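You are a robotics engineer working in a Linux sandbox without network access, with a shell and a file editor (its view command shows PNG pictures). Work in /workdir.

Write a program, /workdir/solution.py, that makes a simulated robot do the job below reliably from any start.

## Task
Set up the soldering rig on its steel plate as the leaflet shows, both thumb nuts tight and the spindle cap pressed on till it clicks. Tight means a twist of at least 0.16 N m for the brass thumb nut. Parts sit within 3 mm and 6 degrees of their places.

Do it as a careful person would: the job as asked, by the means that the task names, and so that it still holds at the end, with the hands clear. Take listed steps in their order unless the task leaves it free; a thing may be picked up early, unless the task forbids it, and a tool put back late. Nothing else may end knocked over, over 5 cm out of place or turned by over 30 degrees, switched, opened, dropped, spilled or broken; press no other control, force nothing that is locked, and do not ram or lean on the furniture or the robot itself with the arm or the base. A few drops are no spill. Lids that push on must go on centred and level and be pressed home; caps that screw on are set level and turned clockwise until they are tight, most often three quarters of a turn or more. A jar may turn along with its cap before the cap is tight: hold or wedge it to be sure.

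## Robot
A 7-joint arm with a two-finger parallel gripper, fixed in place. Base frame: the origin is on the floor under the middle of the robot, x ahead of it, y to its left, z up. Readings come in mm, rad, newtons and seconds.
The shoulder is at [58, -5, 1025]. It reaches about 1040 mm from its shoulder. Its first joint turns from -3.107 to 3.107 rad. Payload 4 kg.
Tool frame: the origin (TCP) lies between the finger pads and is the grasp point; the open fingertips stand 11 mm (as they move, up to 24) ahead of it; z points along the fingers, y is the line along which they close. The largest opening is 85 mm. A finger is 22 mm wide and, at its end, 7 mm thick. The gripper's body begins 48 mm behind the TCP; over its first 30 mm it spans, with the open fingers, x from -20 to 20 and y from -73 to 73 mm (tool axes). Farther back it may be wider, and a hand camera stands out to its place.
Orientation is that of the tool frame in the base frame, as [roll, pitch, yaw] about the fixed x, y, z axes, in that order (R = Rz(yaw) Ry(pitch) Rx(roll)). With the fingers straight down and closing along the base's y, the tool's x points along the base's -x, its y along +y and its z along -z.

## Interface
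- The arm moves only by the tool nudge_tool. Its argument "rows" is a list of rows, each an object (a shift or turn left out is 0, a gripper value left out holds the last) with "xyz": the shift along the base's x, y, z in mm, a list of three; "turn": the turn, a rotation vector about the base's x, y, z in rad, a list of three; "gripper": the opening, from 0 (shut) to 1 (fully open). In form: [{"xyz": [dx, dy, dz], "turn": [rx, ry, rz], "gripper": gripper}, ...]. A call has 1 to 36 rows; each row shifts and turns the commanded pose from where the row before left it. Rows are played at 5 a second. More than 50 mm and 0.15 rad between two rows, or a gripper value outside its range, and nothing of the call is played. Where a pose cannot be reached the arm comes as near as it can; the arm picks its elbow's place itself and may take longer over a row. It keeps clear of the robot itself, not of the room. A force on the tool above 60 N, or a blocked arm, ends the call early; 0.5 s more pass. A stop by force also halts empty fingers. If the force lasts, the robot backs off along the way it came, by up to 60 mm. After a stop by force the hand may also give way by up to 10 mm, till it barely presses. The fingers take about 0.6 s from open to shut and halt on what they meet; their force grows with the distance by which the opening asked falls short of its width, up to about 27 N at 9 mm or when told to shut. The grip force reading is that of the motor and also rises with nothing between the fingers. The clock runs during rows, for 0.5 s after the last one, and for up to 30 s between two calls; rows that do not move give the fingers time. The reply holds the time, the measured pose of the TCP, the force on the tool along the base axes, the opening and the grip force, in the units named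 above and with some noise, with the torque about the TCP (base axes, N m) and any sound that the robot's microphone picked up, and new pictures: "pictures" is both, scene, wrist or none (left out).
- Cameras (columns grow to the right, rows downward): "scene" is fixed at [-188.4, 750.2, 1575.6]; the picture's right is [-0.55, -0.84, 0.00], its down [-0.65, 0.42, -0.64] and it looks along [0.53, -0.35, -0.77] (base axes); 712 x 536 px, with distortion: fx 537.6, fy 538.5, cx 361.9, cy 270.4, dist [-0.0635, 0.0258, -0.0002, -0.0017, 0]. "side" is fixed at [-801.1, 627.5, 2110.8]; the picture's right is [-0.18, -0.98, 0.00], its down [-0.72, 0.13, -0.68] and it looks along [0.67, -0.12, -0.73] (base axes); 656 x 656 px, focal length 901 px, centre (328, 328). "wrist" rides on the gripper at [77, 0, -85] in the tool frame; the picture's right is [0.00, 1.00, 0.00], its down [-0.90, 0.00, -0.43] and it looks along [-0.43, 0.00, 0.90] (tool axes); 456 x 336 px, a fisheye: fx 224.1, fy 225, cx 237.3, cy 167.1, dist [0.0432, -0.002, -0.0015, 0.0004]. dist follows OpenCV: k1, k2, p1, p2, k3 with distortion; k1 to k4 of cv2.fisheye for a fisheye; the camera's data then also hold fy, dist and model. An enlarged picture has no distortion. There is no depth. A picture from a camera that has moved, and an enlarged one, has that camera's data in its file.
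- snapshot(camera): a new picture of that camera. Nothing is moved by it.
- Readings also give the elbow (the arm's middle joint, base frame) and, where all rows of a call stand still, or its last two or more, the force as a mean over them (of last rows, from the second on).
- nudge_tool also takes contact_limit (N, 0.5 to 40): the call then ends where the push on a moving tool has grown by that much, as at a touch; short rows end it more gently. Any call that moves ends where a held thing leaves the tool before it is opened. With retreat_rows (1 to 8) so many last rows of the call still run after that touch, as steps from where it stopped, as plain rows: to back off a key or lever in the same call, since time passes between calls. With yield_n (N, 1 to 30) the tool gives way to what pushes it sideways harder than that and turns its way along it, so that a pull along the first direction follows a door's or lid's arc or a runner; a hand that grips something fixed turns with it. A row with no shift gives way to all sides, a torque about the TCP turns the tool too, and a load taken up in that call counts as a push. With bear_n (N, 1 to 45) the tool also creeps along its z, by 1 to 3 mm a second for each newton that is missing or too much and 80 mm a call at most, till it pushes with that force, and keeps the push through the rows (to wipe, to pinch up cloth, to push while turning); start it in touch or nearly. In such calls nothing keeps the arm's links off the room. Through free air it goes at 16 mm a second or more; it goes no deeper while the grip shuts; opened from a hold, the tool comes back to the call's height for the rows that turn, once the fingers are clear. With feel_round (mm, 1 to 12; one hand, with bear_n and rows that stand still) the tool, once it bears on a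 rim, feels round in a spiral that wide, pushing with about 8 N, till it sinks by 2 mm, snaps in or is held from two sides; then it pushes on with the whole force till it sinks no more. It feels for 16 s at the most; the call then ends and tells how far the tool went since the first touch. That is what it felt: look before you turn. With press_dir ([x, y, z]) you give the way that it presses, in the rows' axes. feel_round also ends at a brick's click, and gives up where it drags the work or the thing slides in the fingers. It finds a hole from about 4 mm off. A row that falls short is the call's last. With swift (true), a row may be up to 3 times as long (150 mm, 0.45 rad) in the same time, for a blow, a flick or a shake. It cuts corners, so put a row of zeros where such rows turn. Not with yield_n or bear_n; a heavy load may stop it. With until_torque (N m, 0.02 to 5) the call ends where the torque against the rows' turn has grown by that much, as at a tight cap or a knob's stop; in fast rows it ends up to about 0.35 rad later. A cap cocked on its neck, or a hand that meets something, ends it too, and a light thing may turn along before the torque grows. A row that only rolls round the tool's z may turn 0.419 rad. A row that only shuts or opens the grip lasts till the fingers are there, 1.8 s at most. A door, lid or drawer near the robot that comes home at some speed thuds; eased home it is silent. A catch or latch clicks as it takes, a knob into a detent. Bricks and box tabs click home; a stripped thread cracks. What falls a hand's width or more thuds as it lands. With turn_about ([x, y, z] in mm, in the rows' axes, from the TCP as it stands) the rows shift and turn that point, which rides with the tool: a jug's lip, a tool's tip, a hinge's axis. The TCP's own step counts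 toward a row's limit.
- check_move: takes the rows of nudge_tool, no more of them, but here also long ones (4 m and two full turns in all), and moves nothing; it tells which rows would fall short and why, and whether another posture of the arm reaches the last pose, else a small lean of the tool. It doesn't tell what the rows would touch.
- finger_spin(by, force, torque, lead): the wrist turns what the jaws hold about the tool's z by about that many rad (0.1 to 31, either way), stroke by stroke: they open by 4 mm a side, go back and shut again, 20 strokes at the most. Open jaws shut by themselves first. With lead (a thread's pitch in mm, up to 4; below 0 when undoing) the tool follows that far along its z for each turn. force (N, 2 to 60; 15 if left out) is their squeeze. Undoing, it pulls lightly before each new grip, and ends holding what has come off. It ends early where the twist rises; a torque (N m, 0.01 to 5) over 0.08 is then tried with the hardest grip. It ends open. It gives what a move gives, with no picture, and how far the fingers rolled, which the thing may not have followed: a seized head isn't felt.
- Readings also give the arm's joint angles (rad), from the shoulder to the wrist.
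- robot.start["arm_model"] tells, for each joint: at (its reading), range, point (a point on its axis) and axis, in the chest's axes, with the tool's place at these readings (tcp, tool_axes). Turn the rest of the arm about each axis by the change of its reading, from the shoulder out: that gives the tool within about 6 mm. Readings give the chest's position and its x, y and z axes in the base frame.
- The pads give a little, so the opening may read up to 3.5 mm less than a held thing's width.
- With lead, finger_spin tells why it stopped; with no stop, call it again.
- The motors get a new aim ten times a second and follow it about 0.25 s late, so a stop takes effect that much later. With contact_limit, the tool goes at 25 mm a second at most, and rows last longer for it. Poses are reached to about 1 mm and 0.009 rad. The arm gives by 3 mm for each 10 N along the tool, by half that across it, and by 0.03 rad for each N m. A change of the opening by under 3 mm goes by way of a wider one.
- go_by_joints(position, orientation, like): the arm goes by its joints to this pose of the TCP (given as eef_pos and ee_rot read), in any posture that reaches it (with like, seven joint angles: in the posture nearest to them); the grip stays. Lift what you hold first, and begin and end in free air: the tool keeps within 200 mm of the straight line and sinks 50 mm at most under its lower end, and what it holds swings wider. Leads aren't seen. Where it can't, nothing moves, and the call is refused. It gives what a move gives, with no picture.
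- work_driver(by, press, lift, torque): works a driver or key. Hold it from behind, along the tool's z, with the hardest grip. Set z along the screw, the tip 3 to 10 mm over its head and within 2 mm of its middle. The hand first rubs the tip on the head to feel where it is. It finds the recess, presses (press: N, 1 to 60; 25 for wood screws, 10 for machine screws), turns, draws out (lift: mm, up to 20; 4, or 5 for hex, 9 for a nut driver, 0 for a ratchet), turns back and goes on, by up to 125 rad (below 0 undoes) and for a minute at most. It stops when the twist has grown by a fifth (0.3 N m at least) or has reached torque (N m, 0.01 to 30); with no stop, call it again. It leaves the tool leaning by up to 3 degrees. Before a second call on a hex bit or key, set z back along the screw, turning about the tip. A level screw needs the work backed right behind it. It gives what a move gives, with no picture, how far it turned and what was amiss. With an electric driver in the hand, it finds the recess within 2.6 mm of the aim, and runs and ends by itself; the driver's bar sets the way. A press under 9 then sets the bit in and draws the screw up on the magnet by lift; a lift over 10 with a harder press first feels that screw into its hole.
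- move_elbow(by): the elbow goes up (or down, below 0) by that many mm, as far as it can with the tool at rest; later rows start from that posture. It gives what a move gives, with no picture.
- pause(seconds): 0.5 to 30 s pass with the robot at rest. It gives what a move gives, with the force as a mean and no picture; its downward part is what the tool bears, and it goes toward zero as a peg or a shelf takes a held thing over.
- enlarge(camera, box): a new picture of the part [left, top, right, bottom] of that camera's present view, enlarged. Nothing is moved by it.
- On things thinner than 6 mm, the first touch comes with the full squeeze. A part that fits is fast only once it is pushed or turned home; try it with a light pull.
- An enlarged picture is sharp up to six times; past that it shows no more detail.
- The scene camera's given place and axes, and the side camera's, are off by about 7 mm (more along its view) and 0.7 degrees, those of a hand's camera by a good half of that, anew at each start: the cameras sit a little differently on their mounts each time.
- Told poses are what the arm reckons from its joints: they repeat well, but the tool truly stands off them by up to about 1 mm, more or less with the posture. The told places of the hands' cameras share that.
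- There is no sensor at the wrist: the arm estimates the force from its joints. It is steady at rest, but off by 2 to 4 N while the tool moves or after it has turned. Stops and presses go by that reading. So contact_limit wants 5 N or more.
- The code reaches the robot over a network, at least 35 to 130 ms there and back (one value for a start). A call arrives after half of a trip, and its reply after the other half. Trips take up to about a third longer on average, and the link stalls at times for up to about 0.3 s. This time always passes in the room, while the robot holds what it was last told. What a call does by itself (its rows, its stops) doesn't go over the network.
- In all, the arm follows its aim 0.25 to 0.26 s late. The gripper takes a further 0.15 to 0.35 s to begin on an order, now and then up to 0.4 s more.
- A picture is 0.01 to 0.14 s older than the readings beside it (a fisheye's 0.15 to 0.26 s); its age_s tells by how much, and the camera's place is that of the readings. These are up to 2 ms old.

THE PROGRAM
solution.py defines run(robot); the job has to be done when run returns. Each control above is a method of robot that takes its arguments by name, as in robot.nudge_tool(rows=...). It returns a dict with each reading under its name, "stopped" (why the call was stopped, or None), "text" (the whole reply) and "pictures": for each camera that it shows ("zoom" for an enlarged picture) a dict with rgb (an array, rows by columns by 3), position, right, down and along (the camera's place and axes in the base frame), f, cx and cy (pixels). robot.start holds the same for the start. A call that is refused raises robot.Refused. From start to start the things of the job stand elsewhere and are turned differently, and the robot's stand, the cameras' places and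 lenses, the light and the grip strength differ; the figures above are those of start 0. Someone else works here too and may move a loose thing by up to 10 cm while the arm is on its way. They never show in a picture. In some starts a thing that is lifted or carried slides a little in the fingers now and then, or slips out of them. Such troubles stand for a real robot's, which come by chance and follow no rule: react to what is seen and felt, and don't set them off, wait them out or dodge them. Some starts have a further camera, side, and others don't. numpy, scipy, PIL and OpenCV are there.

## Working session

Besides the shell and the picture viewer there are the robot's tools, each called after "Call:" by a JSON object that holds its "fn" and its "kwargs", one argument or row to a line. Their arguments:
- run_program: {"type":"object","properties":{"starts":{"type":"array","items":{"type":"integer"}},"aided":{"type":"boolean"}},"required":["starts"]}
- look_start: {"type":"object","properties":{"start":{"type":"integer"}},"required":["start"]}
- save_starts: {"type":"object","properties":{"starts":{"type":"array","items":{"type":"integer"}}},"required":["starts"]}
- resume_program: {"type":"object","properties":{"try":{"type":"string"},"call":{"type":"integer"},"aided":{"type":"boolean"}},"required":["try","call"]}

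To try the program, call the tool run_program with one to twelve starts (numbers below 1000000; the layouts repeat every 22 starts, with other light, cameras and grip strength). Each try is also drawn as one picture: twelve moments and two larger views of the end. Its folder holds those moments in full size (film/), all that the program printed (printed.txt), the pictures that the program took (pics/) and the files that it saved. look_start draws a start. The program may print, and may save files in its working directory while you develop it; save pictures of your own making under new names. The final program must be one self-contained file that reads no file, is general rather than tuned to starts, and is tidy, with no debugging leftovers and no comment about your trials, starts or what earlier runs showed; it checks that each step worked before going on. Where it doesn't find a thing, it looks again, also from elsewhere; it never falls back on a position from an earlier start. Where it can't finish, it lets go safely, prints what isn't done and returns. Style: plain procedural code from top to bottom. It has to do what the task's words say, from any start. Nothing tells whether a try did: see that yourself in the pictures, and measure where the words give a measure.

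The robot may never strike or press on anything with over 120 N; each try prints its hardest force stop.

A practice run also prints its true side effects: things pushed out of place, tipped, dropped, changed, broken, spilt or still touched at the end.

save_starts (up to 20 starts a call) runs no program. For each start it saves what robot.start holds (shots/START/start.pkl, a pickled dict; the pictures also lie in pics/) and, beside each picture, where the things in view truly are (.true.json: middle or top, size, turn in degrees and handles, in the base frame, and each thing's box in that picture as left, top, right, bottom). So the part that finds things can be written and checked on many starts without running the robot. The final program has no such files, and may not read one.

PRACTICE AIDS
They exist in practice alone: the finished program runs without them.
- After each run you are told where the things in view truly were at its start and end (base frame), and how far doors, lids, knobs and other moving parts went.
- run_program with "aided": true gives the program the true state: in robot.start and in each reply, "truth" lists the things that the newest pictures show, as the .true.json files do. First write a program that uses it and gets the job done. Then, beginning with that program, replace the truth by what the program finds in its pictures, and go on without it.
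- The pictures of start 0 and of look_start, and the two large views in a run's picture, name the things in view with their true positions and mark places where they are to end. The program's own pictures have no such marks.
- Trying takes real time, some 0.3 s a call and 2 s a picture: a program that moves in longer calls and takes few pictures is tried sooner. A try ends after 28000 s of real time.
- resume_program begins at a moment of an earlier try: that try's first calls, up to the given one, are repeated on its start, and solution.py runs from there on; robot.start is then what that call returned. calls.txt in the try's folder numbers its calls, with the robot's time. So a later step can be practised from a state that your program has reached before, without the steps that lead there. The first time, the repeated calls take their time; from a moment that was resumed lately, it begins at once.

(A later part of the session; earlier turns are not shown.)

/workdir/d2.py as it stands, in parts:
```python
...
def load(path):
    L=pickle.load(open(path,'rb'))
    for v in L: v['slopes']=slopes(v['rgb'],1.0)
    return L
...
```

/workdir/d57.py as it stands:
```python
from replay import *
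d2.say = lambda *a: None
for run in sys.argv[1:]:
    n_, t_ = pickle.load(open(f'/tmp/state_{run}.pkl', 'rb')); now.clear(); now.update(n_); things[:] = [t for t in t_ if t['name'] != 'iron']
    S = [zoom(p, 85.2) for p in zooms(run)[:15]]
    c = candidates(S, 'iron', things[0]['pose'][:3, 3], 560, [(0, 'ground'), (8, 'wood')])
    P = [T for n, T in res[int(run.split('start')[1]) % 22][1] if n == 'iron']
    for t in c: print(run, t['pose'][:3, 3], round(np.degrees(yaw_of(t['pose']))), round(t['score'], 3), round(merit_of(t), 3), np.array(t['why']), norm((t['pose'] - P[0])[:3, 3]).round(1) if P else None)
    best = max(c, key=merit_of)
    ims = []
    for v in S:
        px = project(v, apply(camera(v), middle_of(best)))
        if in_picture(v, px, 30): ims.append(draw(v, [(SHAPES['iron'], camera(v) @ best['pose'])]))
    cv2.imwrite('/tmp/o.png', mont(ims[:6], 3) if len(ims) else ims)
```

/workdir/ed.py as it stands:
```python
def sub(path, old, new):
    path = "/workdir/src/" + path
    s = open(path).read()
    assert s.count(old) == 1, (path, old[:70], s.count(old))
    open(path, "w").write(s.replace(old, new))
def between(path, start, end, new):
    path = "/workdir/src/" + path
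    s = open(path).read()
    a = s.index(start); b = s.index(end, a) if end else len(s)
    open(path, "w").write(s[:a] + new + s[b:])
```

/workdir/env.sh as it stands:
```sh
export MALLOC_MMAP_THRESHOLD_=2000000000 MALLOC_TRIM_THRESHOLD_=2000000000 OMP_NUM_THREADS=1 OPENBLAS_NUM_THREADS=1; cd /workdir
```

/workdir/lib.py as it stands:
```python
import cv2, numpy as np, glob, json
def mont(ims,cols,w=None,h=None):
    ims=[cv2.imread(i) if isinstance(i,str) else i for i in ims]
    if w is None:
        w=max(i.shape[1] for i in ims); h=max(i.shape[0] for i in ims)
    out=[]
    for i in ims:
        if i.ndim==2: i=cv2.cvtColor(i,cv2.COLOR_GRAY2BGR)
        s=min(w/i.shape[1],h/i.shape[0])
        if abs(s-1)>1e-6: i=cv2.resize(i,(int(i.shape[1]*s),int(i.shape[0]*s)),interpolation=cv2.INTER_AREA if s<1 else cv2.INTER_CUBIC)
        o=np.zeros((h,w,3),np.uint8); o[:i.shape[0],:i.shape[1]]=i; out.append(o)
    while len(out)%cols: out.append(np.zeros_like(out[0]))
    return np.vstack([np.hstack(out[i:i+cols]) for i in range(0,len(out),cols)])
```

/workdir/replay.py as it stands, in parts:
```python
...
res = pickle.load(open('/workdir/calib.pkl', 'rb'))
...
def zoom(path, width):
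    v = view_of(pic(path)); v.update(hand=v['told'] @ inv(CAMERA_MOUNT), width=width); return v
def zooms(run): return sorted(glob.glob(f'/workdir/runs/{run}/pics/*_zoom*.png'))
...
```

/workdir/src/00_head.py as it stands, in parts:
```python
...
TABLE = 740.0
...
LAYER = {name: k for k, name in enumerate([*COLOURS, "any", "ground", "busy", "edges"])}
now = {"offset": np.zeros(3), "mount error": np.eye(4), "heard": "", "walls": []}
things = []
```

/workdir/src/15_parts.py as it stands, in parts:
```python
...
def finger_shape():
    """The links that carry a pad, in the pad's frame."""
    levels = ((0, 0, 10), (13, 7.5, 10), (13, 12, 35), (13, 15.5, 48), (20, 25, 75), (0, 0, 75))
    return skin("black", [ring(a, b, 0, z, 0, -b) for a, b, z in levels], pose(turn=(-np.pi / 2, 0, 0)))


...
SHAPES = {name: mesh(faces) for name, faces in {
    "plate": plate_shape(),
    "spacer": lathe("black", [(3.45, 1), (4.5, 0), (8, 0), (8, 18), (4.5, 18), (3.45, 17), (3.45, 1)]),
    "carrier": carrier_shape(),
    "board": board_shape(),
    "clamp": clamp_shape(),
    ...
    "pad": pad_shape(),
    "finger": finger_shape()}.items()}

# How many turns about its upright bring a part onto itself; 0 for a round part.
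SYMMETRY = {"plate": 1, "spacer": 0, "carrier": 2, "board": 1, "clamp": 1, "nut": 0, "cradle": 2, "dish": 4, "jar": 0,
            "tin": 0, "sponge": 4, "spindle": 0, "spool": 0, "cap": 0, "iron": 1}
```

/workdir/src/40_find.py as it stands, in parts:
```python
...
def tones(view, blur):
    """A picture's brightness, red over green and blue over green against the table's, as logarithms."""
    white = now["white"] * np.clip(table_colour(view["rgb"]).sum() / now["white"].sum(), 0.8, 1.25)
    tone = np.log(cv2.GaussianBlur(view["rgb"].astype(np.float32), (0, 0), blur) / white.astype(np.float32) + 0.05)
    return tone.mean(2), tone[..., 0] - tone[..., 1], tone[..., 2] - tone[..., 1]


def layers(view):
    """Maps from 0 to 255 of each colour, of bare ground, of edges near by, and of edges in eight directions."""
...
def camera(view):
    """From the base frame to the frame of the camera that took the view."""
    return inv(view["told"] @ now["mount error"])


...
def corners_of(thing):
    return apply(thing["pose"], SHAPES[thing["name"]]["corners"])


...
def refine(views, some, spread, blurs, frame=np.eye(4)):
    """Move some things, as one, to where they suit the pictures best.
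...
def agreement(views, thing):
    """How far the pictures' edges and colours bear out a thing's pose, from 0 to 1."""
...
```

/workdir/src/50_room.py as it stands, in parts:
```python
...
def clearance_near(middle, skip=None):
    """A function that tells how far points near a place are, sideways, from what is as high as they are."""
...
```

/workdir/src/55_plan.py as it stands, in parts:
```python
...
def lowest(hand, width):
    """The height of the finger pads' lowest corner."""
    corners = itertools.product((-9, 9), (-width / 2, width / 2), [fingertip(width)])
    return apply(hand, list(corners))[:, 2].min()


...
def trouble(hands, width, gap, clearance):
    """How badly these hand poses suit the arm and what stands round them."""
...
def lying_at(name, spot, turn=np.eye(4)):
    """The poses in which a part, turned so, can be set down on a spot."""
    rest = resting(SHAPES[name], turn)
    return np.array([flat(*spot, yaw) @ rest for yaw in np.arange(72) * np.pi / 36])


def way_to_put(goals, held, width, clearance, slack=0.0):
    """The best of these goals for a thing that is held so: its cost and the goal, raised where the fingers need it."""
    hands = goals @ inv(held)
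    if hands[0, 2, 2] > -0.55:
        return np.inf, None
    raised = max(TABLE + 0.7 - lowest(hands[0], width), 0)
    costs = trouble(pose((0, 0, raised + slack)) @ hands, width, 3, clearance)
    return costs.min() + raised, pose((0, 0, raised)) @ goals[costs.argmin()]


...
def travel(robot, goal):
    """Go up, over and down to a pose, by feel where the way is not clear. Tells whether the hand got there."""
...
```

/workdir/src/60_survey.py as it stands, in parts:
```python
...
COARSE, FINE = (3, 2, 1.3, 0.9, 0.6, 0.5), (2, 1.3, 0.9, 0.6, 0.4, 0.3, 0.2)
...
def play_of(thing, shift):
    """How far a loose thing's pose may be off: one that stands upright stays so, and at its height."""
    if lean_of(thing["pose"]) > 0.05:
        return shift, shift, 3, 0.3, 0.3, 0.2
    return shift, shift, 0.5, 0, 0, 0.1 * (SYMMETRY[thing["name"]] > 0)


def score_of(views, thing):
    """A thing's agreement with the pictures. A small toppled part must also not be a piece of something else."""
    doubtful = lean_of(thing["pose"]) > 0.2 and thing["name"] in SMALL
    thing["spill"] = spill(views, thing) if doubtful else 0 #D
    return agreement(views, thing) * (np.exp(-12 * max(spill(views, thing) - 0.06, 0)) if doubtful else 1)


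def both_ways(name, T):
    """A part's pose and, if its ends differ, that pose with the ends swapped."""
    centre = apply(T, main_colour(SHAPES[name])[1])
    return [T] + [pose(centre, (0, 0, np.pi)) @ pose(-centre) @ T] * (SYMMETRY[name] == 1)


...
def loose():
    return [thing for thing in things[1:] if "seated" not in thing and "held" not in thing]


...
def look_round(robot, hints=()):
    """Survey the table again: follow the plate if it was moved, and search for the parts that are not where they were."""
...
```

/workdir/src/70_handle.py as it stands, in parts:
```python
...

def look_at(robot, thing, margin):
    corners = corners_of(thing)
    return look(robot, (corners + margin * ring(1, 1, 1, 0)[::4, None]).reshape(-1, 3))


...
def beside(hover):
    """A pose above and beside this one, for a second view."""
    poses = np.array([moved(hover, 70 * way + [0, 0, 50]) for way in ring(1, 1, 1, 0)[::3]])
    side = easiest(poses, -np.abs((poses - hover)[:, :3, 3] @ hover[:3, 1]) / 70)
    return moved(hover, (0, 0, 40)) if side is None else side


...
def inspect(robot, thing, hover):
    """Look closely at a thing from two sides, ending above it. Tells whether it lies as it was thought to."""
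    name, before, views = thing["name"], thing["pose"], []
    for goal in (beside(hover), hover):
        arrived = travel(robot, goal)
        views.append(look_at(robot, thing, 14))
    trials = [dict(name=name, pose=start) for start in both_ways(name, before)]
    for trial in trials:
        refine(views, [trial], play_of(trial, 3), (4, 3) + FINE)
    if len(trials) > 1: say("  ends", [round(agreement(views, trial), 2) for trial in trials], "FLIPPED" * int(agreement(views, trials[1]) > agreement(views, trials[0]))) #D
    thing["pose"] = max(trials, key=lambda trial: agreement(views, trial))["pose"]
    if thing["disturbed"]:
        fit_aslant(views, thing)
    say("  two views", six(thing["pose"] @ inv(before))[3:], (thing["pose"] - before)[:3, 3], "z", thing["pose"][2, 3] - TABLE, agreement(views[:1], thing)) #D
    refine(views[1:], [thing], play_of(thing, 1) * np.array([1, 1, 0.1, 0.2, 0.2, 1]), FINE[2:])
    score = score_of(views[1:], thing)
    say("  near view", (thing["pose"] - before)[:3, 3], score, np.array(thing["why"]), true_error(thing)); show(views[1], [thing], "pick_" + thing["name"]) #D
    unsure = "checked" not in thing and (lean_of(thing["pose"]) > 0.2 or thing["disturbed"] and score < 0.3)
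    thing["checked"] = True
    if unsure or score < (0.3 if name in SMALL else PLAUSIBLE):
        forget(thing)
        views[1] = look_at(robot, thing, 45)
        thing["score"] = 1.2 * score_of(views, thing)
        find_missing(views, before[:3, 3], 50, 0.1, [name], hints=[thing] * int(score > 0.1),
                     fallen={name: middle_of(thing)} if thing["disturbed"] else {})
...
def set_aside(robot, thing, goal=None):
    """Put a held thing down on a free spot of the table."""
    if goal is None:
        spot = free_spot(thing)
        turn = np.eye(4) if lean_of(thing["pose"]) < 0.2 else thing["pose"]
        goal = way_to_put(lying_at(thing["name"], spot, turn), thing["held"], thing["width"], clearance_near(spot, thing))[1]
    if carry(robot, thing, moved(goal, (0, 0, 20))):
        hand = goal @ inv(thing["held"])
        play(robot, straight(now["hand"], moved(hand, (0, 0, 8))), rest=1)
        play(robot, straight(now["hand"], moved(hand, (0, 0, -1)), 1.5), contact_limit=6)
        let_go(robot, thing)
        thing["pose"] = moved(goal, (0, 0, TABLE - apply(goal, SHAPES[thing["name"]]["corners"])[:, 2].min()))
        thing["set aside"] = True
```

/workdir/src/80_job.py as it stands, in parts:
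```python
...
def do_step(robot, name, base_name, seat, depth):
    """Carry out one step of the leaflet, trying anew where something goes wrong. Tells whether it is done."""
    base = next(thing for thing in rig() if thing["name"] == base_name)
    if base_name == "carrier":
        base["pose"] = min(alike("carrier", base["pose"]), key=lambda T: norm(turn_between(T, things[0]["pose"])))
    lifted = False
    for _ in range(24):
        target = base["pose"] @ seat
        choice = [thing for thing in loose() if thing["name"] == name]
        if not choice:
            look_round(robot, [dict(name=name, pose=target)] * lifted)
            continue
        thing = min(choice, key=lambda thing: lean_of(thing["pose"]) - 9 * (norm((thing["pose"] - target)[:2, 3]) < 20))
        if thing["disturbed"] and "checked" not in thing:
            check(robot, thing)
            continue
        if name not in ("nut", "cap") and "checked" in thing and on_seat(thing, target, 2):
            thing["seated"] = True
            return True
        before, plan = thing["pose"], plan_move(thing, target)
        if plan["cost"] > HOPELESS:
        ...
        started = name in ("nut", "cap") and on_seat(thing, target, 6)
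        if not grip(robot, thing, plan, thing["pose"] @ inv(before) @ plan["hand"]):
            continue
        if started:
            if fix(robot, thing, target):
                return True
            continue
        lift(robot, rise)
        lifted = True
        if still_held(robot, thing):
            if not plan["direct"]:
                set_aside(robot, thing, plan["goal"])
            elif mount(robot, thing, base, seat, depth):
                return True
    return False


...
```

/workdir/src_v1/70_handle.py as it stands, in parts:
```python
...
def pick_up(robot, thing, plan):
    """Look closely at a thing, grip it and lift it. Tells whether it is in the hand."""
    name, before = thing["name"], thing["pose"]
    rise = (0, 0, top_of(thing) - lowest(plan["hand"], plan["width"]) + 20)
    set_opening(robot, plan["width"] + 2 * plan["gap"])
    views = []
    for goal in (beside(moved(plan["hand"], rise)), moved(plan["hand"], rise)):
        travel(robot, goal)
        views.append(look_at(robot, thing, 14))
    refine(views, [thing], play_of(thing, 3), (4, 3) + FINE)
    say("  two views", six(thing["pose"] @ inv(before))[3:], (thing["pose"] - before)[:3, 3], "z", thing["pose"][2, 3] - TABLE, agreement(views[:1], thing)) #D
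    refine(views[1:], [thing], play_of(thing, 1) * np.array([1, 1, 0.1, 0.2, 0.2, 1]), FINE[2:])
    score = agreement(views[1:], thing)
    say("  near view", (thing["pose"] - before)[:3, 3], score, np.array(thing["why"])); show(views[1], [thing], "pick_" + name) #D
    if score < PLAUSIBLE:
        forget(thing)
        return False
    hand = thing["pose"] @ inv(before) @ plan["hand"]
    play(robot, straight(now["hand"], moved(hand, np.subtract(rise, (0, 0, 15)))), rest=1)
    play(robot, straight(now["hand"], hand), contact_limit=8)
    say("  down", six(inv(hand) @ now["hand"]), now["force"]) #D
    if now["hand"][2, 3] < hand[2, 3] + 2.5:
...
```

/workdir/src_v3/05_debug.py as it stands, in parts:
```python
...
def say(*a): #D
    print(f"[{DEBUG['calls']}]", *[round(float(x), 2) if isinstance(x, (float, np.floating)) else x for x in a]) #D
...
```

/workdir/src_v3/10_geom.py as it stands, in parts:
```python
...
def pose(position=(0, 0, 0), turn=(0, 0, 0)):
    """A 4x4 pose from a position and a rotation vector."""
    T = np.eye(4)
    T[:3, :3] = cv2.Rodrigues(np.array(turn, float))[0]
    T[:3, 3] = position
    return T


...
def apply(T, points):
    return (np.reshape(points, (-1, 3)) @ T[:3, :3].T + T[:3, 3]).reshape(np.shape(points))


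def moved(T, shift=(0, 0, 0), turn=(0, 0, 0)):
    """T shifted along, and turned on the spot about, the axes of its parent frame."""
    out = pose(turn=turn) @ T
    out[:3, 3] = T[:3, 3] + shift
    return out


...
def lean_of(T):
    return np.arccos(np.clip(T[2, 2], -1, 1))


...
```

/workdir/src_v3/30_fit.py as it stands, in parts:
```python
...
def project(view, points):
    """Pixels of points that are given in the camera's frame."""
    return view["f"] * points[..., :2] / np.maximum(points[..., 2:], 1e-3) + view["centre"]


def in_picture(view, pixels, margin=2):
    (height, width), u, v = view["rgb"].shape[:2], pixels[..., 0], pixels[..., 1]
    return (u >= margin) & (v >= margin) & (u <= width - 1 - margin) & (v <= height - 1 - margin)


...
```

```bash
. /workdir/env.sh; for r in runs/031_start*; do echo $r; grep -a -A2 "ELBOW" $r/printed.txt | grep -a "ELBOW\|elbow now" | tr '\n' ' ' | cut -c1-260; echo; grep -a -o "hardest press[^]]*" $r/printed.txt | sort | uniq -c | tail -2 | cut -c1-200; done; sed -n '/^\[673\] look round/,/^\[75[0-9]\]/p' runs/031_start41/printed.txt | cut -c1-170 | head -70
```

```text
runs/031_start34
[603]   ELBOW 124.9 199.0 [604]   elbow now 153.82 [607]   ELBOW 134.02 179.94 [608]   elbow now 177.79 

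runs/031_start37
[43]   ELBOW 131.16 181.47 [44]   elbow now 164.82 [444]   ELBOW 145.2 210.5 [445]   elbow now 169.82 [449]   ELBOW 133.42 182.37 [450]   elbow now 167.95 

runs/031_start40

runs/031_start41
[455]   ELBOW 146.2 270.57 [456]   elbow now 256.91 [555]   ELBOW 136.16 301.77 [556]   elbow now 243.23 

runs/031_start46
[493]   ELBOW 104.44 242.85 [494]   elbow now 176.46 

runs/031_start47
[377]   ELBOW 130.13 221.53 [378]   elbow now 183.52 [382]   ELBOW 146.25 181.69 [383]   elbow now 145.62 

runs/031_start48
[799]   ELBOW 138.95 306.88 [800]   elbow now 218.17 

runs/031_start50

runs/031_start55
[43]   ELBOW 147.92 207.66 [44]   elbow now 183.28 [452]   ELBOW 127.77 201.53 [453]   elbow now 148.35 [456]   ELBOW 131.52 184.06 [457]   elbow now 158.38 

[673] look round 0.6
[673]   aslant 0.0 0.0 [ 1.97 -2.41  7.86] [21.   -5.62 -0.  ]
[673]   aslant 0.6 0.61 [ 0.08 -0.1  -0.6 ] [ 0.14  0.15 -0.  ]
[673]   aslant 0.01 0.01 [ 3.89 -2.92 -4.31] [3.03 4.96 0.  ]
[673]   aslant 0.15 0.27 [ 0.51  1.2  -4.06] [ 5.77  2.6  -0.  ]
[673]   aslant 0.01 0.03 [ 3.58 -1.46  6.22] [8.42 0.45 0.  ]
[673]   aslant 0.04 0.07 [ 0.15 -0.57 -2.69] [6.71 6.41 0.  ]
[673]   aslant 0.01 0.01 [-6.32  2.62  9.01] [16.03 -5.61 -0.  ]
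[673]   aslant 0.35 0.35 [ 0.15 -0.04 -0.66] [ 1.28  0.53 -0.  ]
[673]   aslant 0.05 0.04 [ 0.1  -0.13 -0.44] [-0.34 -0.57  0.  ]
[673]   aslant 0.01 0.17 [-7.86 12.5  -3.45] [ 0.95  4.55 -0.  ]
[673]   aslant 0.61 0.61 [ 0.01 -0.01 -0.07] [ 0.01  0.02 -0.  ]
[673]   aslant 0.01 0.06 [ -5.93   3.06 -17.27] [ -1.56 -11.85  -0.  ]
[673]   aslant 0.09 0.09 [ 0.06 -0.08 -0.29] [1.46 0.5  0.  ]
[673] found cap [420.82 384.24 739.51] 0.0 0.6 0.6 
[673] check cap [420.82 384.24 739.51] 0.6 835.0
[679]   aslant 0.66 0.66 [-0.03  0.01  0.07] [-0.05  0.09 -0.  ]
[679]   two views [-0.  0. -0.] [ 0.2  -0.58  0.84] z 0.35 0.6
[679]   near view [ 0.14 -0.53  0.83] 0.65 [0.91 0.63] 
[679] cap cost 0.0 True gap 6 pick [-191.96   -0.      0.  ] place [-240.94    0.03   -0.01]
[690]   aslant 0.55 0.55 [-0.02 -0.01 -0.01] [-0.05  0.15  0.  ]
[690]   two views [-0.  0.  0.] [ 0.73 -0.24 -0.29] z 0.06 0.53
[690]   near view [ 0.58 -0.3  -0.28] 0.53 [0.86 0.51] 
[692]   down [-0.54 -0.63 -0.79 -0.44  0.23 -0.01] [ 1.1 -0.9  0.2]
[693]   gripped 17.6 18 [-0.34 -0.73 -1.09 -0.21  0.4  -0.01] [ 1.5 -1.4  1.8]
[696]   as gripped -1.6 
[696]   up or down 0.12 0.05 [ 1.21  0.81 -1.78]
[696]   turned 0.31 
[696]   in hand [-0.39 -0.01 -0.09] 0.32 0.12 
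[701]   as gripped -1.6 
[701]   up or down 0.2 0.08 [ 1.93 -0.09 -3.92]
[701]   turned 0.11 
[701]   in hand [-1.81  0.03 -0.35] 0.76 0.2 
[702]   rig [ 0.1   0.2  -0.57] [0.02 0.02 0.15] 0.58 TRUE d=[ 2.8 -1.1 -0.7] tilt=0/0
[702] STATE hover702
[704]   aim [-0.07  0.21  8.09] [ 2.4 -1.7  0.1]
[705]   lowered [ 0.13 -1.39 -1.81] [ 0.6 -0.8 -0.5]
[706]    + nudge_tool ["stopped in row 7: the force on the tool changed by as much as was asked; the commanded pose now lies on the row's line, as far along as the tool g
[706]    > nudge_tool stopped in row 7: the force on the tool changed by as much as was aske
[706]   pressed 830.47 [-1.4  0.   1.6] 
[707]    + nudge_tool ["stopped in row 13: the force on the tool changed by as much as was asked; the commanded pose now lies on the row's line, as far along as the tool 
[707]    > nudge_tool stopped in row 13: the force on the tool changed by as much as was ask
[707]   pressed 830.47 [-1.1  0.9  2.1] 
[708]    + nudge_tool ["stopped in row 16: the force on the tool changed by as much as was asked; the commanded pose now lies on the row's line, as far along as the tool 
[708]    > nudge_tool stopped in row 16: the force on the tool changed by as much as was ask
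[708]   pressed 830.47 [-0.5 -0.6  1.6] 
[711]   rig [ 0.27 -0.74  0.03] [-0.01 -0.01  0.02] 0.51 TRUE d=[ 2.5 -0.3 -0.7] tilt=0/0
[712]   up or down 0.07 0.02 [-0.95 -0.34  5.63]
[712]   placed [ 0.84  0.4  -0.06] [-0.01 -0.11  0.  ] 0.0 [0.07 0.08] 
[712]   aslant 0.0 0.0 [-7.54  4.85 -2.22] [ 4.94 13.41 -0.  ]
[712]   NOT FIXED False
[712] check cap [314.79 386.86 800.45] 0.6 858.95
[718]   aslant 0.0 0.0 [ 1.13 -5.98  3.2 ] [-28.35  16.65  -0.  ]
[718]   two views [ 0. -0.  0.] [-4.73 -4.52 -0.29] z 60.16 0.0
[718]   near view [-4.26 -5.46 -0.29] 0.0 [0.15 0.  ] 
[719]   aslant 0.11 0.4 [1.28 0.79 3.95] [-0.46 -0.41 -0.  ]
[719]   aslant 0.0 0.0 [0. 0. 0.] [0. 0. 0.]
[719]   aslant 0.01 0.01 [ 0.44  0.93 -1.11] [ 6.34  5.84 -0.  ]
[719]   aslant 0.0 0.0 [-3.96 -0.63  6.44] [13.42  4.23  0.  ]
[719]   aslant 0.0 0.01 [ 0.   -0.11  0.26] [-1.22  0.75 -0.  ]
[719]   aslant 0.01 0.02 [-0.78  1.44 -1.27] [15.74 -1.71  0.  ]
[719]   aslant 0.0 0.0 [0. 0. 0.] [0. 0. 0.]
[719]   aslant 0.13 0.13 [ 0.2  -0.26  0.28] [ 7.14  0.49 -0.  ]
[719]   aslant 0.01 0.01 [1.33 0.27 1.46] [-2.83  2.43  0.  ]
[719]   aslant 0.01 0.0 [ 1.83  0.92 -2.86] [ 8.96 -0.83  0.  ]
[719]   aslant 0.0 0.0 [-0.02  0.41 -0.13] [ 0.02 -0.   -0.  ]
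[719]   aslant 0.15 0.14 [1.35 0.45 0.32] [-2.64  7.01 -0.  ]
[719] found cap [330.38 387.51 797.35] 0.62 0.4 0.4 
[719] check cap [330.38 387.51 797.35] 0.4 855.85
[725]   aslant 0.36 0.37 [-0.02  0.03 -0.03] [ 0.23  0.11 -0.  ]
```

```bash
. /workdir/env.sh; python3 - <<'E'
from ed import *
sub("15_parts.py", '''    "finger": finger_shape()}.items()}
''', '''    "finger": finger_shape()}.items()}
# The black collar is what tells the iron's ends apart, so its colour counts for more.
SHAPES["iron"]["area"][SHAPES["iron"]["colour"] == LAYER["black"]] *= 6
''')
sub("70_handle.py", '''def look_at(robot, thing, margin):
    corners = corners_of(thing)
''', '''def look_at(robot, thing, margin, *others):
    corners = np.concatenate([corners_of(each) for each in (thing, *others)])
''')
between("70_handle.py", "    name, before, views = thing", "    if thing[\"disturbed\"]:\n        fit_aslant", '''    name, before = thing["name"], thing["pose"]
    trials = [dict(name=name, pose=start) for start in both_ways(name, before)]
    travel(robot, beside(hover))
    views = [look_at(robot, thing, 14, *trials)]
    arrived = travel(robot, hover)
    views.append(look_at(robot, thing, 14))
    for trial in trials:
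        refine(views, [trial], play_of(trial, 3), (4, 3) + FINE)
    swapped = agreement(views[:1], trials[-1]) > 1.25 * agreement(views[:1], trials[0])
    if len(trials) > 1: say("  ends", [round(float(agreement(views[:1], trial)), 2) for trial in trials], "FLIPPED" * int(swapped)) #D
    thing["pose"] = trials[-1 if swapped else 0]["pose"]
''')
sub("70_handle.py", '''    score = score_of(views[1:], thing)
''', '''    if not SYMMETRY[name]:
        thing["pose"] = moved(before, (thing["pose"] - before)[:3, 3], np.cross(before[:3, 2], thing["pose"][:3, 2]))
    score = score_of(views[1:], thing)
''')
sub("55_plan.py", '''    if hands[0, 2, 2] > -0.55:
        return np.inf, None
    raised = max(TABLE + 0.7 - lowest(hands[0], width), 0)
    costs = trouble(pose((0, 0, raised + slack)) @ hands, width, 3, clearance)
    return costs.min() + raised, pose((0, 0, raised)) @ goals[costs.argmin()]
''', '''    raised = max(TABLE + 0.7 - lowest(hands[0], width), 0)
    costs = trouble(pose((0, 0, raised + slack)) @ hands, width, 3, clearance) + 1000 * (hands[0, 2, 2] > -0.55)
    return costs.min() + raised, pose((0, 0, raised)) @ goals[costs.argmin()]
''')
sub("70_handle.py", '''        turn = np.eye(4) if lean_of(thing["pose"]) < 0.2 else thing["pose"]
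        goal = way_to_put(lying_at(thing["name"], spot, turn), thing["held"], thing["width"], clearance_near(spot, thing))[1]
''', '''        turn = np.eye(4) if lean_of(thing["pose"]) < 0.2 else thing["pose"]
        goals = lying_at(thing["name"], spot, turn)
        _, goal = way_to_put(goals, thing["held"], thing["width"], clearance_near(spot, thing))
''')
sub("80_job.py", '''    lifted = False
    for _ in range(24):
        target = base["pose"] @ seat
        choice = [thing for thing in loose() if thing["name"] == name]
        if not choice:
            look_round(robot, [dict(name=name, pose=target)] * lifted)
            continue
''', '''    searches = lifts = 0
    for _ in range(24):
        target = base["pose"] @ seat
        choice = [thing for thing in loose() if thing["name"] == name]
        if searches > 6 or lifts > 6:
            break
        if not choice:
            searches += 1
            look_round(robot, [dict(name=name, pose=target)] if lifts else [])
            continue
''')
sub("80_job.py", "        lifted = True\n", "        lifts += 1\n")
E
./build.sh; grep -n "FLIPPED" src/*; python3 d57.py 026_start54 028_start52 028_start53 028_start62 028_start56 028_start63| awk '{print}' | cut -c1-100
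```

```text
1896 solution.py
src/70_handle.py:79:    if len(trials) > 1: say("  ends", [round(float(agreement(views[:1], trial)), 2) for trial in trials], "FLIPPED" * int(swapped)) #D
026_start54 [465.79 122.99 739.87] 26 0.238 0.238 [0.58 0.5 ] 1.2
026_start54 [399.75  90.12 739.94] -153 0.093 0.065 [0.39 0.36] 74.2
026_start54 [474.06 130.91 740.02] 29 0.129 0.129 [0.47 0.33] 11.5
026_start54 [409.88  95.01 739.9 ] -153 0.09 0.09 [0.39 0.34] 62.9
026_start54 [454.86 118.33 740.04] 27 0.129 0.129 [0.46 0.35] 12.4
026_start54 [388.12  84.02 739.95] -153 0.048 0.018 [0.29 0.34] 87.3
028_start52 [518.74  31.47 739.87] -167 0.27 0.27 [0.67 0.36] 0.7
028_start52 [589.63  48.27 739.99] 13 0.186 0.186 [0.56 0.34] 72.9
028_start52 [579.91  45.83 739.97] 13 0.184 0.184 [0.56 0.34] 62.9
028_start52 [518.58  31.46 739.9 ] -167 0.266 0.266 [0.67 0.36] 0.7
028_start52 [530.67  34.32 739.97] -167 0.15 0.15 [0.55 0.25] 12.4
028_start52 [592.36  48.63 739.86] 13 0.191 0.191 [0.57 0.35] 75.7
028_start53 [543.13 248.43 739.59] 46 0.175 0.175 [0.5  0.48] 1.6
028_start53 [492.27 194.96 739.73] -133 0.055 0.055 [0.31 0.31] 72.3
028_start53 [549.12 257.04 739.97] 48 0.078 0.078 [0.36 0.36] 12.0
028_start53 [499.87 203.23 740.02] -133 0.048 0.048 [0.3  0.29] 61.1
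028_start53 [533.33 238.46 739.92] 46 0.069 0.069 [0.35 0.33] 12.5
028_start53 [481.79 184.06 739.98] -133 0.031 0.031 [0.24 0.31] 87.4
028_start62 [613.23 209.95 739.47] -113 0.217 0.217 [0.55 0.53] 0.5
028_start62 [642.66 277.96 739.61] 66 0.123 0.123 [0.45 0.38] 74.3
028_start62 [617.84 221.2  739.81] -114 0.101 0.101 [0.42 0.34] 12.3
028_start62 [647.17 288.56 739.7 ] 66 0.077 0.077 [0.35 0.38] 85.8
028_start62 [608.01 200.26 739.7 ] -114 0.119 0.119 [0.42 0.45] 10.9
028_start62 [637.92 267.32 739.78] 66 0.101 0.101 [0.41 0.35] 62.6
028_start56 [344.98 121.72 739.81] 144 0.198 0.198 [0.55 0.43] 2.1
028_start56 [402.29  80.49 739.89] -36 0.117 0.117 [0.44 0.37] 69.5
028_start56 [402.07  80.63 739.91] -36 0.118 0.118 [0.44 0.37] 69.3
028_start56 [344.96 121.76 739.84] 144 0.198 0.198 [0.55 0.43] 2.1
028_start56 [394.99  85.33 739.97] -37 0.114 0.114 [0.44 0.36] 60.8
028_start56 [334.81 131.82 739.86] 142 0.087 0.087 [0.39 0.33] 15.8
028_start63 [524.33 352.41 739.78] 46 0.208 0.208 [0.56 0.44] 1.1
028_start63 [472.63 299.67 739.93] -134 0.044 0.044 [0.29 0.26] 74.2
028_start63 [531.26 359.84 739.91] 46 0.102 0.102 [0.43 0.3 ] 9.9
028_start63 [480.89 308.06 740.  ] -134 0.04 0.04 [0.27 0.29] 62.4
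028_start63 [517.09 344.86 740.02] 45 0.069 0.069 [0.36 0.28] 10.8
028_start63 [471.61 298.92 740.08] -134 0.039 0.039 [0.28 0.26] 75.4
```

```bash
. /workdir/env.sh; python3 - <<'E'
import glob, cv2
from lib import mont
fs = [sorted(glob.glob(f'runs/031_start{s}/d*pick_iron.jpg'))[0] for s in (41, 47, 50, 55, 40, 37)]
cv2.imwrite('/tmp/o.png', mont(fs, 3, 520, 400))
E
```

```text
(no output)
```

View /tmp/o.png

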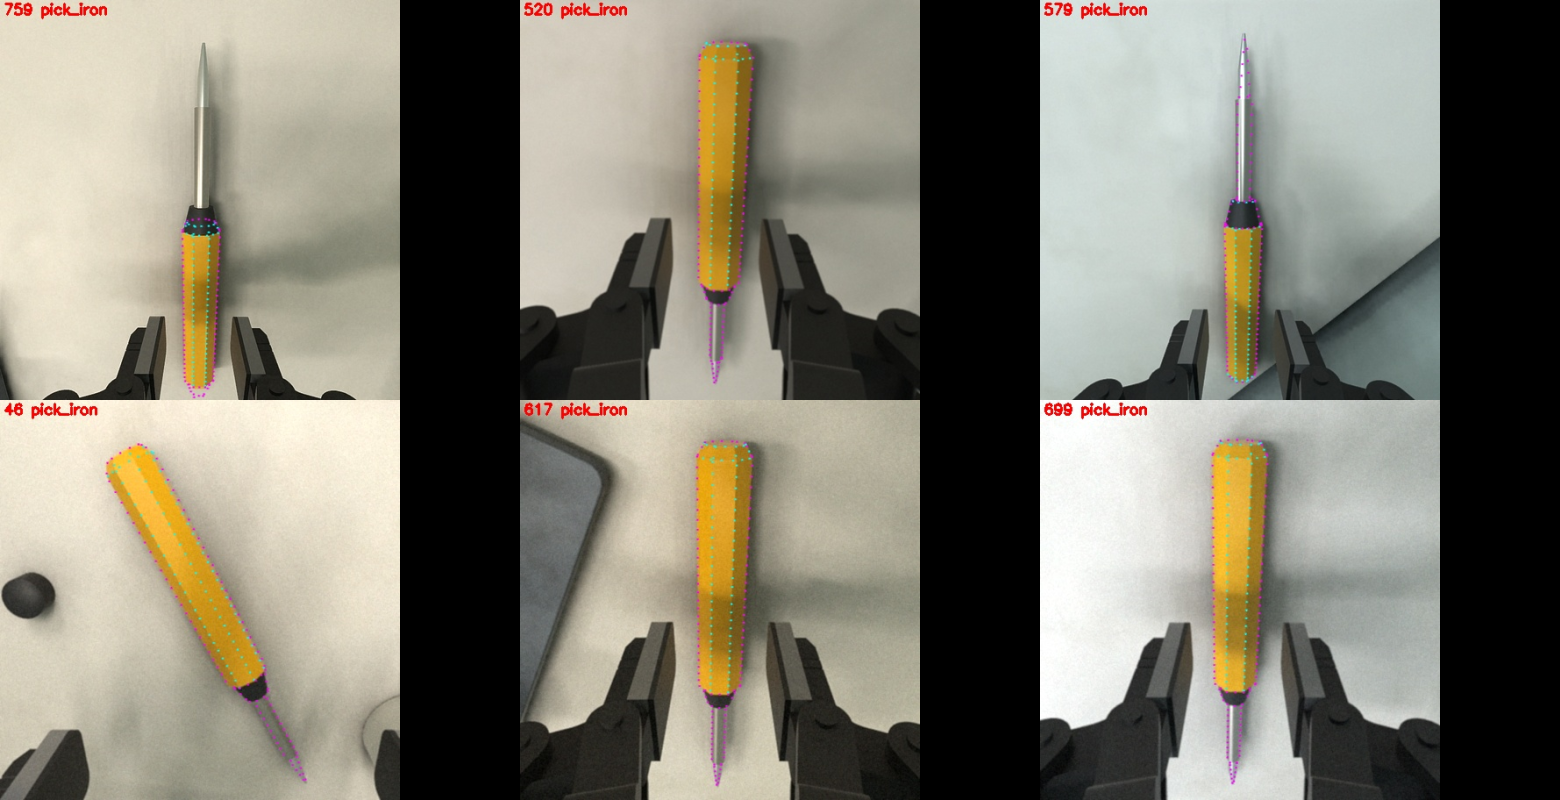

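```bash
. /workdir/env.sh; cat > d58.py <<'E'
from replay import *
d2.say = lambda *a: None
for run in sys.argv[1:]:
    n_, t_ = pickle.load(open(f'/tmp/state_{run}.pkl', 'rb')); now.clear(); now.update(n_); things[:] = [t for t in t_ if t['name'] != 'iron']
    S = [zoom(p, 85.2) for p in zooms(run)[:15]]
    P = [T for n, T in res[int(run.split('start')[1]) % 22][1] if n == 'iron'][0]
    out = []
    for v in S:
        pts = apply(camera(v) @ P, [[21, 0, 16], [-40, 0, 19], [50, 0, 12.7]])
        px = project(v, pts)
        if in_picture(v, px, 3).all():
            T = np.dstack(tones(v, 1.2)); u = px.round().astype(int)
            out.append(np.r_[T[u[:, 1], u[:, 0]].ravel(), layers(v)[u[0, 1], u[0, 0], LAYER['black']], layers(v)[u[1, 1], u[1, 0], LAYER['amber']], layers(v)[u[2, 1], u[2, 0], LAYER['shiny']]])
    print(run); print(np.array(out))
E
python3 d58.py 026_start54 028_start52 028_start53 028_start62 028_start56 028_start63
```

```text
026_start54
[[ -1.04  -0.02   0.01  -0.4    0.24  -1.11  -0.15  -0.    -0.01 167.   213.   215.  ]]
028_start52
[[ -1.11  -0.02   0.02  -0.66   0.27  -1.51   0.03  -0.02   0.01 204.   106.   203.  ]]
028_start53
[[ -1.2    0.01   0.01  -0.64   0.25  -1.31  -0.4    0.01  -0.04 225.   194.   140.  ]
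 [ -1.16  -0.01   0.    -0.52   0.26  -1.3   -0.12  -0.03   0.02 226.   208.   228.  ]]
028_start62
[[ -1.27  -0.02   0.03  -0.51   0.26  -1.48  -0.41  -0.    -0.05 229.   126.   108.  ]
 [ -1.26  -0.03   0.03  -0.57   0.26  -1.21  -0.51  -0.01  -0.02 212.   240.   181.  ]]
028_start56
[[ -0.99  -0.02   0.03  -0.51   0.25  -1.39  -0.31  -0.02  -0.03 136.   171.   188.  ]
 [ -0.98  -0.01   0.    -0.41   0.22  -0.89  -0.24  -0.01  -0.02 144.   176.   214.  ]]
028_start63
[[ -1.32  -0.03  -0.    -0.59   0.25  -1.47  -0.46  -0.02  -0.05 226.   135.   109.  ]]
```

```bash
. /workdir/env.sh; python3 - <<'E'
from ed import *
sub("15_parts.py", '''# The black collar is what tells the iron's ends apart, so its colour counts for more.
SHAPES["iron"]["area"][SHAPES["iron"]["colour"] == LAYER["black"]] *= 6
''', '')
E
grep -a "stroke" runs/031_start46/printed.txt | awk '{printf "%s/%s ", $3, $4}'; echo; grep -a -h "spun\|> finger_spin" runs/031_start{47,50,55,40,41,37,34}/printed.txt | cut -c1-150 | head -40; grep -a -h "+ finger_spin" runs/031_start47/printed.txt | cut -c1-400; ls runs/031_start46 | grep -v "jpg\|pkl"; tail -5 runs/031_start46/calls.txt
```

```text
20/[-168.2 0.96/-0.05 2.48/-0.03 4.0/0.07 5.52/0.14 7.04/0.03 8.56/0.06 10.08/0.08 11.6/0.05 13.12/-0.03 14.64/-0.06 16.16/-0.03 17.68/0.12 19.2/-0.18 20.72/0.0 22.24/0.1 23.76/-0.03 25.28/0.03 26.8/0.1 28.32/-0.04 29.84/-0.01 31.36/0.14 32.88/-0.06 34.4/0.04 35.92/0.0 37.44/-0.02 38.96/0.16 40.48/0.16 42.0/0.0 43.52/0.19 45.04/0.04 46.56/-0.08 
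[262]   spun 17.45 -2.5
[263]   spun 15.71 -4.9
[264]    > finger_spin the twist at the wrist rose to the torque asked for
[264]   spun 5.1 -5.3
[265]   spun again 4.0 None
[291]   spun 17.8 -1.6
[292]   spun 15.71 -2.9
[293]    > finger_spin the twist at the wrist rose to the torque asked for
[293]   spun 4.64 -3.4
[294]   spun again 4.0 None
[292]   spun 17.28 -2.3
[293]   spun 15.71 -3.6
[294]    > finger_spin the twist at the wrist rose to the torque asked for
[294]   spun 4.71 -3.8
[295]    > finger_spin the twist at the wrist rose to the torque asked for
[295]   spun again 0.38 the twist at the wrist rose to the torque asked for
[346]   spun 17.63 -1.7
[347]   spun 15.71 -2.6
[348]    > finger_spin the twist at the wrist rose to the torque asked for
[348]   spun 4.52 -2.5
[349]    > finger_spin the twist at the wrist rose to the torque asked for
[349]   spun again 0.02 the twist at the wrist rose to the torque asked for
[285]   spun 17.45 -3.0
[286]   spun 15.71 -4.5
[287]    > finger_spin the twist at the wrist rose to the torque asked for
[287]   spun 4.9 -5.0
[288]   spun again 4.0 None
[358]   spun 17.8 -2.5
[359]   spun 12.57 -3.8
[360]    > finger_spin the twist at the wrist rose to the torque asked for
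[360]   spun 8.36 -4.8
[361]   spun again 4.0 None
[278]   spun 17.63 -3.0
[279]   spun 15.71 -5.6
[280]    > finger_spin the twist at the wrist rose to the torque asked for
[280]   spun 4.64 -5.8
[281]    > finger_spin the twist at the wrist rose to the torque asked for
[281]   spun again 0.04 the twist at the wrist rose to the torque asked for
[340]   spun 17.8 -3.5
[341]   spun 15.71 -6.4
calls.txt
film
film.png
pics
printed.txt
solution.py
709 1535.5 s nudge_tool
710 1536.5 s nudge_tool
711 1538.6 s nudge_tool
712 1553.0 s nudge_tool
713 1554.4 s nudge_tool
```

```bash
. /workdir/env.sh; grep -l -a "stroke" runs/*/printed.txt; for r in 017 018 019 020 023 025; do echo "== $r"; tail -n 40 runs/${r}_start*/printed.txt | grep -a -v "^ *$" | cut -c1-170 | tail -14; done; cat x_exp.py | head -60
```

```text
runs/017_start0/printed.txt
runs/019_start0/printed.txt
runs/024_start24/printed.txt
runs/025_start24/printed.txt
runs/031_start46/printed.txt
== 017
[431]   two views [ 0.   -0.    1.84] [ 2.78 -3.01  0.1 ] z 0.02 0.42
[431]   near view [ 2.65 -2.92  0.09] 0.38 [0.74 0.49]
[433]   down [-0.77  0.24  0.48  0.49 -0.11  0.1 ] [ 1.5 -0.6  0.9]
[434]   gripped 18.8 19 [-0.7  -0.07  0.48  0.02  0.11  0.04] [1.6 0.2 0.6]
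[436]   in hand [-0.15  0.02  0.27] [ 0.03 -0.48 -0.09] 0.28 [0.67 0.37]
[436]   in hand [-0.45  0.03  0.91] [ 0.05 -0.95 -0.1 ] 0.29 [0.69 0.37]
[440]   in hand [ 0.19  0.01 -0.  ] [ 0.02  0.15 -0.06] 0.23 [0.68 0.26]
[440]   in hand [ 0.22  0.01 -0.03] [ 0.02  0.21 -0.06] 0.23 [0.68 0.26]
[441]   rig [-0.02 -0.64  0.32] [-0.05 -0.03 -0.14] 0.06
[443]   aim [ -0.46  -0.31 -15.11  -0.04  -0.46  -0.11] [-0.09  0.54 15.11] [1.  0.6 0.7]
[444]   lowered [-0.19  0.14 -0.69] [-0.4  1.1  3.6]
[447]   rig [ 0.17 -0.07 -0.19] [-0.1  -0.02 -0.11] 0.09
[448]   placed [ 0.01 -0.34 -0.09] [-0.23 -0.1   0.25] 0.31
[448] STATE 16
== 018
do [(-10.7, 0.23), (-12.6, 0.28), (-14.1, 0.35), (-16.0, 0.36), (-17.7, 0.24), (-19.4, 0.21), (-21.0, 0.3), (-22.8, 0.26), (-24.5, 0.28), (-26.1, 0.37), (-27.8, 0.31), (-
clock: 835.2
eef_pos: [393.2, 401.7, 811.7]
ee_rot: [-3.138, -0.004, -1.658]
ft_force: [1.2, 2.2, -0.9]
mean force: [0.63, 1.86, -0.81]
ft_torque: [-0.4, 0.09, 0.12]
width: 24.0
gripper_force: 27.7
joint angles: [1.168, 0.791, 0.487, 1.56, -0.431, 0.901, -2.189]
elbow: [184.0, 275.0, 1318.2]
joints allow a turn about the tool's z of: [1.222, -6.283]
chest position: [-0.1, -0.1, 1024.8]
chest axes: [[1.0, 0.0, 0.0], [0.0, 1.0, 0.0], [0.0, 0.0, 1.0]]
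== 019
    [(12.0, [305.0, 489.0, 789.0], [783.0, 796.0])] hand yaw 10.2 w 35.2 tz 0.16
[210]    > finger_spin the twist at the wrist rose to the torque asked for []
0.3 ['clock: 610.1', 'fingers rolled: 1.85', 'strokes: 4', 'stopped: the twist at the wrist rose to the torque asked for']
    [(10.0, [305.0, 489.0, 789.0], [783.0, 796.0])] hand yaw -64.1 w 35.2 tz 0.2
0.4 ['clock: 630.4', 'fingers rolled: 3.002', 'strokes: 2']
    [(9.0, [305.0, 489.0, 789.0], [783.0, 796.0])] hand yaw -115.7 w 34.8 tz 0.07
[214]    > finger_spin it turns too hard, or the strokes slip, at about 0.38 N m []
0.5 ['clock: 656.4', 'fingers rolled: 1.309', 'strokes: 3', 'stopped: it turns too hard, or the strokes slip, at about 0.38 N m']
    [(8.0, [305.0, 489.0, 789.0], [783.0, 796.0])] hand yaw -112.6 w 36.9 tz 0.06
0.7 ['clock: 680.8', 'fingers rolled: 3.002', 'strokes: 3']
    [(7.0, [305.0, 489.0, 789.0], [783.0, 796.0])] hand yaw -105.0 w 36.4 tz 0.22
1.0 ['clock: 704.4', 'fingers rolled: 3.002', 'strokes: 3']
    [(6.0, [305.0, 489.0, 789.0], [783.0, 796.0])] hand yaw -97.1 w 35.2 tz 0.15
['stopped', 'text', 'clock', 'eef_pos', 'ee_rot', 'ft_force', 'mean force', 'ft_torque', 'width', 'gripper_force', 'joint angles', 'elbow', 'chest position', 'chest axes'
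== 020
[455] look round 0.59
[455] found cap [ 17.59 991.67 749.95] 0.0 0.15 TRUE d=[ 422.4 -630.7   50.3] tilt=0/0
[455] cap cost 193.53 True gap 6 pick [-182.35   55.     -0.  ] place [-289.8    54.89   -0.04]
[459]   route cost 1680.96
[463]   two views [ 0. -0.  0.] [-10.48  -7.94   0.03] z 9.98 0.0
[463]   near view [-10.52  -7.91   0.03] 0.0 [0.21 0.  ] TRUE d=[ 432.9 -622.8   50.3] tilt=0/0
[464]   route cost 2887.38
[465]    + nudge_tool ['stopped in row 3: the held thing left the tool; the commanded pose is now the measured one']
[465]    > nudge_tool stopped in row 3: the held thing left the tool; the commanded pose is 
[468]   route cost 3607.77
[469]    + nudge_tool ['out of reach, approached as far as the arm can: row 3 (row 3: joint 4 at its end (1 is at the shoulder); short by 12.0 mm and 0.0 rad)']
[490] look round 0.56
[490] found cap [130.81 752.9  755.05] 117.6 0.25 TRUE d=[ 313.5 -387.7   55.1] tilt=0/118
Not done: cap
== 023
[[  0.51   0.86   0.07 560.95]
 [  0.85  -0.52   0.12 521.8 ]
 [  0.14   0.    -0.99 798.28]
 [  0.     0.     0.     1.  ]] 56.0 [-2.1 -2.8  7.7]
[{'name': 'steel base plate', 'centre': [583.0, 466.0, 765.0], 'size': [240.0, 176.0, 51.0], 'yaw': -120.0, 'tilt': 0, 'foot_top_z': [740.0, 791.0]}, {'name': 'green carr
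[{'name': 'green carrier plate', 'centre': [560.0, 523.0, 779.0], 'size': [150.0, 56.0, 9.0], 'yaw': 59.0, 'tilt': 5, 'foot_top_z': [768.0, 791.0]}]
== 025
stroke -0.1 -1.4 0.08 0.2 went -0.04 0.06 -0.1 stopped in row 2: the torque grew by the amount asked; the c
     [(-82.0, [783.0, 796.0])] 0.1
[235]    + nudge_tool ['stopped in row 9: the torque grew by the amount asked; the commanded pose is now the measured one']
[235]    > nudge_tool stopped in row 9: the torque grew by the amount asked; the commanded p
stroke -0.1 -1.4 0.08 0.2 went -0.62 0.09 -0.06 stopped in row 9: the torque grew by the amount asked; the c
     [(-86.0, [783.0, 796.0])] -0.07
[240]    + nudge_tool ['stopped in row 8: the torque grew by the amount asked; the commanded pose is now the measured one']
[240]    > nudge_tool stopped in row 8: the torque grew by the amount asked; the commanded p
stroke -0.1 -1.4 0.08 0.2 went -0.51 -0.02 0.06 stopped in row 8: the torque grew by the amount asked; the c
     [(-86.0, [783.0, 796.0])] 0.0
[245]    + nudge_tool ['stopped in row 9: the torque grew by the amount asked; the commanded pose is now the measured one']
[245]    > nudge_tool stopped in row 9: the torque grew by the amount asked; the commanded p
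stroke -0.1 -1.4 0.08 0.25 went -0.55 0.12 0.05 stopped in row 9: the torque grew by the amount asked; the c
     [(-87.0, [783.0, 796.0])] 0.02


def run(robot):
    robot = Counting(robot)
    DEBUG["calls"], n_, t_ = pickle.load(open("/workdir/runs/024_start24/state_5.pkl", "rb")); now.update(n_); things[:] = t_
    now["room"] = now["room"].astype(float); note(robot.start)
    axis = things[0]["pose"] @ flat(*STUDS[0], 0); axis = flat(*axis[:2, 3], 0)
    hand = now["hand"]
    def truth():
        r = robot.snapshot(camera="wrist")
        return [(t["yaw"], t["foot_top_z"]) for t in r["truth"] if "nut" in t["name"] and norm(t["centre"] - hand[:3, 3]) < 50]
    def turned(a): return axis @ flat(0, 0, 0, a) @ inv(axis) @ hand
    print(truth(), now["width"])
    def stroke(a, b, step, torque):
        play(robot, rows_along([now["hand"], *(turned(x) for x in np.linspace(np.clip(-yaw_of(hand @ inv(now["hand"])), -2, 0), a, 16))]), rest=1)
        play(robot, [dict(gripper=0)], rest=1)
        t0 = now["torque"][2]
        play(robot, rows_along([turned(x) for x in np.arange(a, b, np.sign(b - a) * step)]), **(dict(until_torque=torque) if torque else {}))
        print("stroke", a, b, step, torque, "went", round(yaw_of(now["hand"] @ inv(turned(a))), 2), t0, now["torque"][2], str(now["stopped"])[:60])
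        set_opening(robot, 32)
        print("    ", truth(), now["torque"][2])
    set_opening(robot, 32)
    for torque in (0.16, 0.2, 0.25, 0.3):
        stroke(-0.2, -1.2, 0.05, torque)
    stroke(-1.4, -0.1, 0.08, 0)
    stroke(-1.4, -0.1, 0.08, 0)
    stroke(-1.4, -0.1, 0.08, 0)
    for torque in (0.16, 0.16, 0.2, 0.2, 0.2, 0.25):
        stroke(-0.1, -1.4, 0.08, torque)
```

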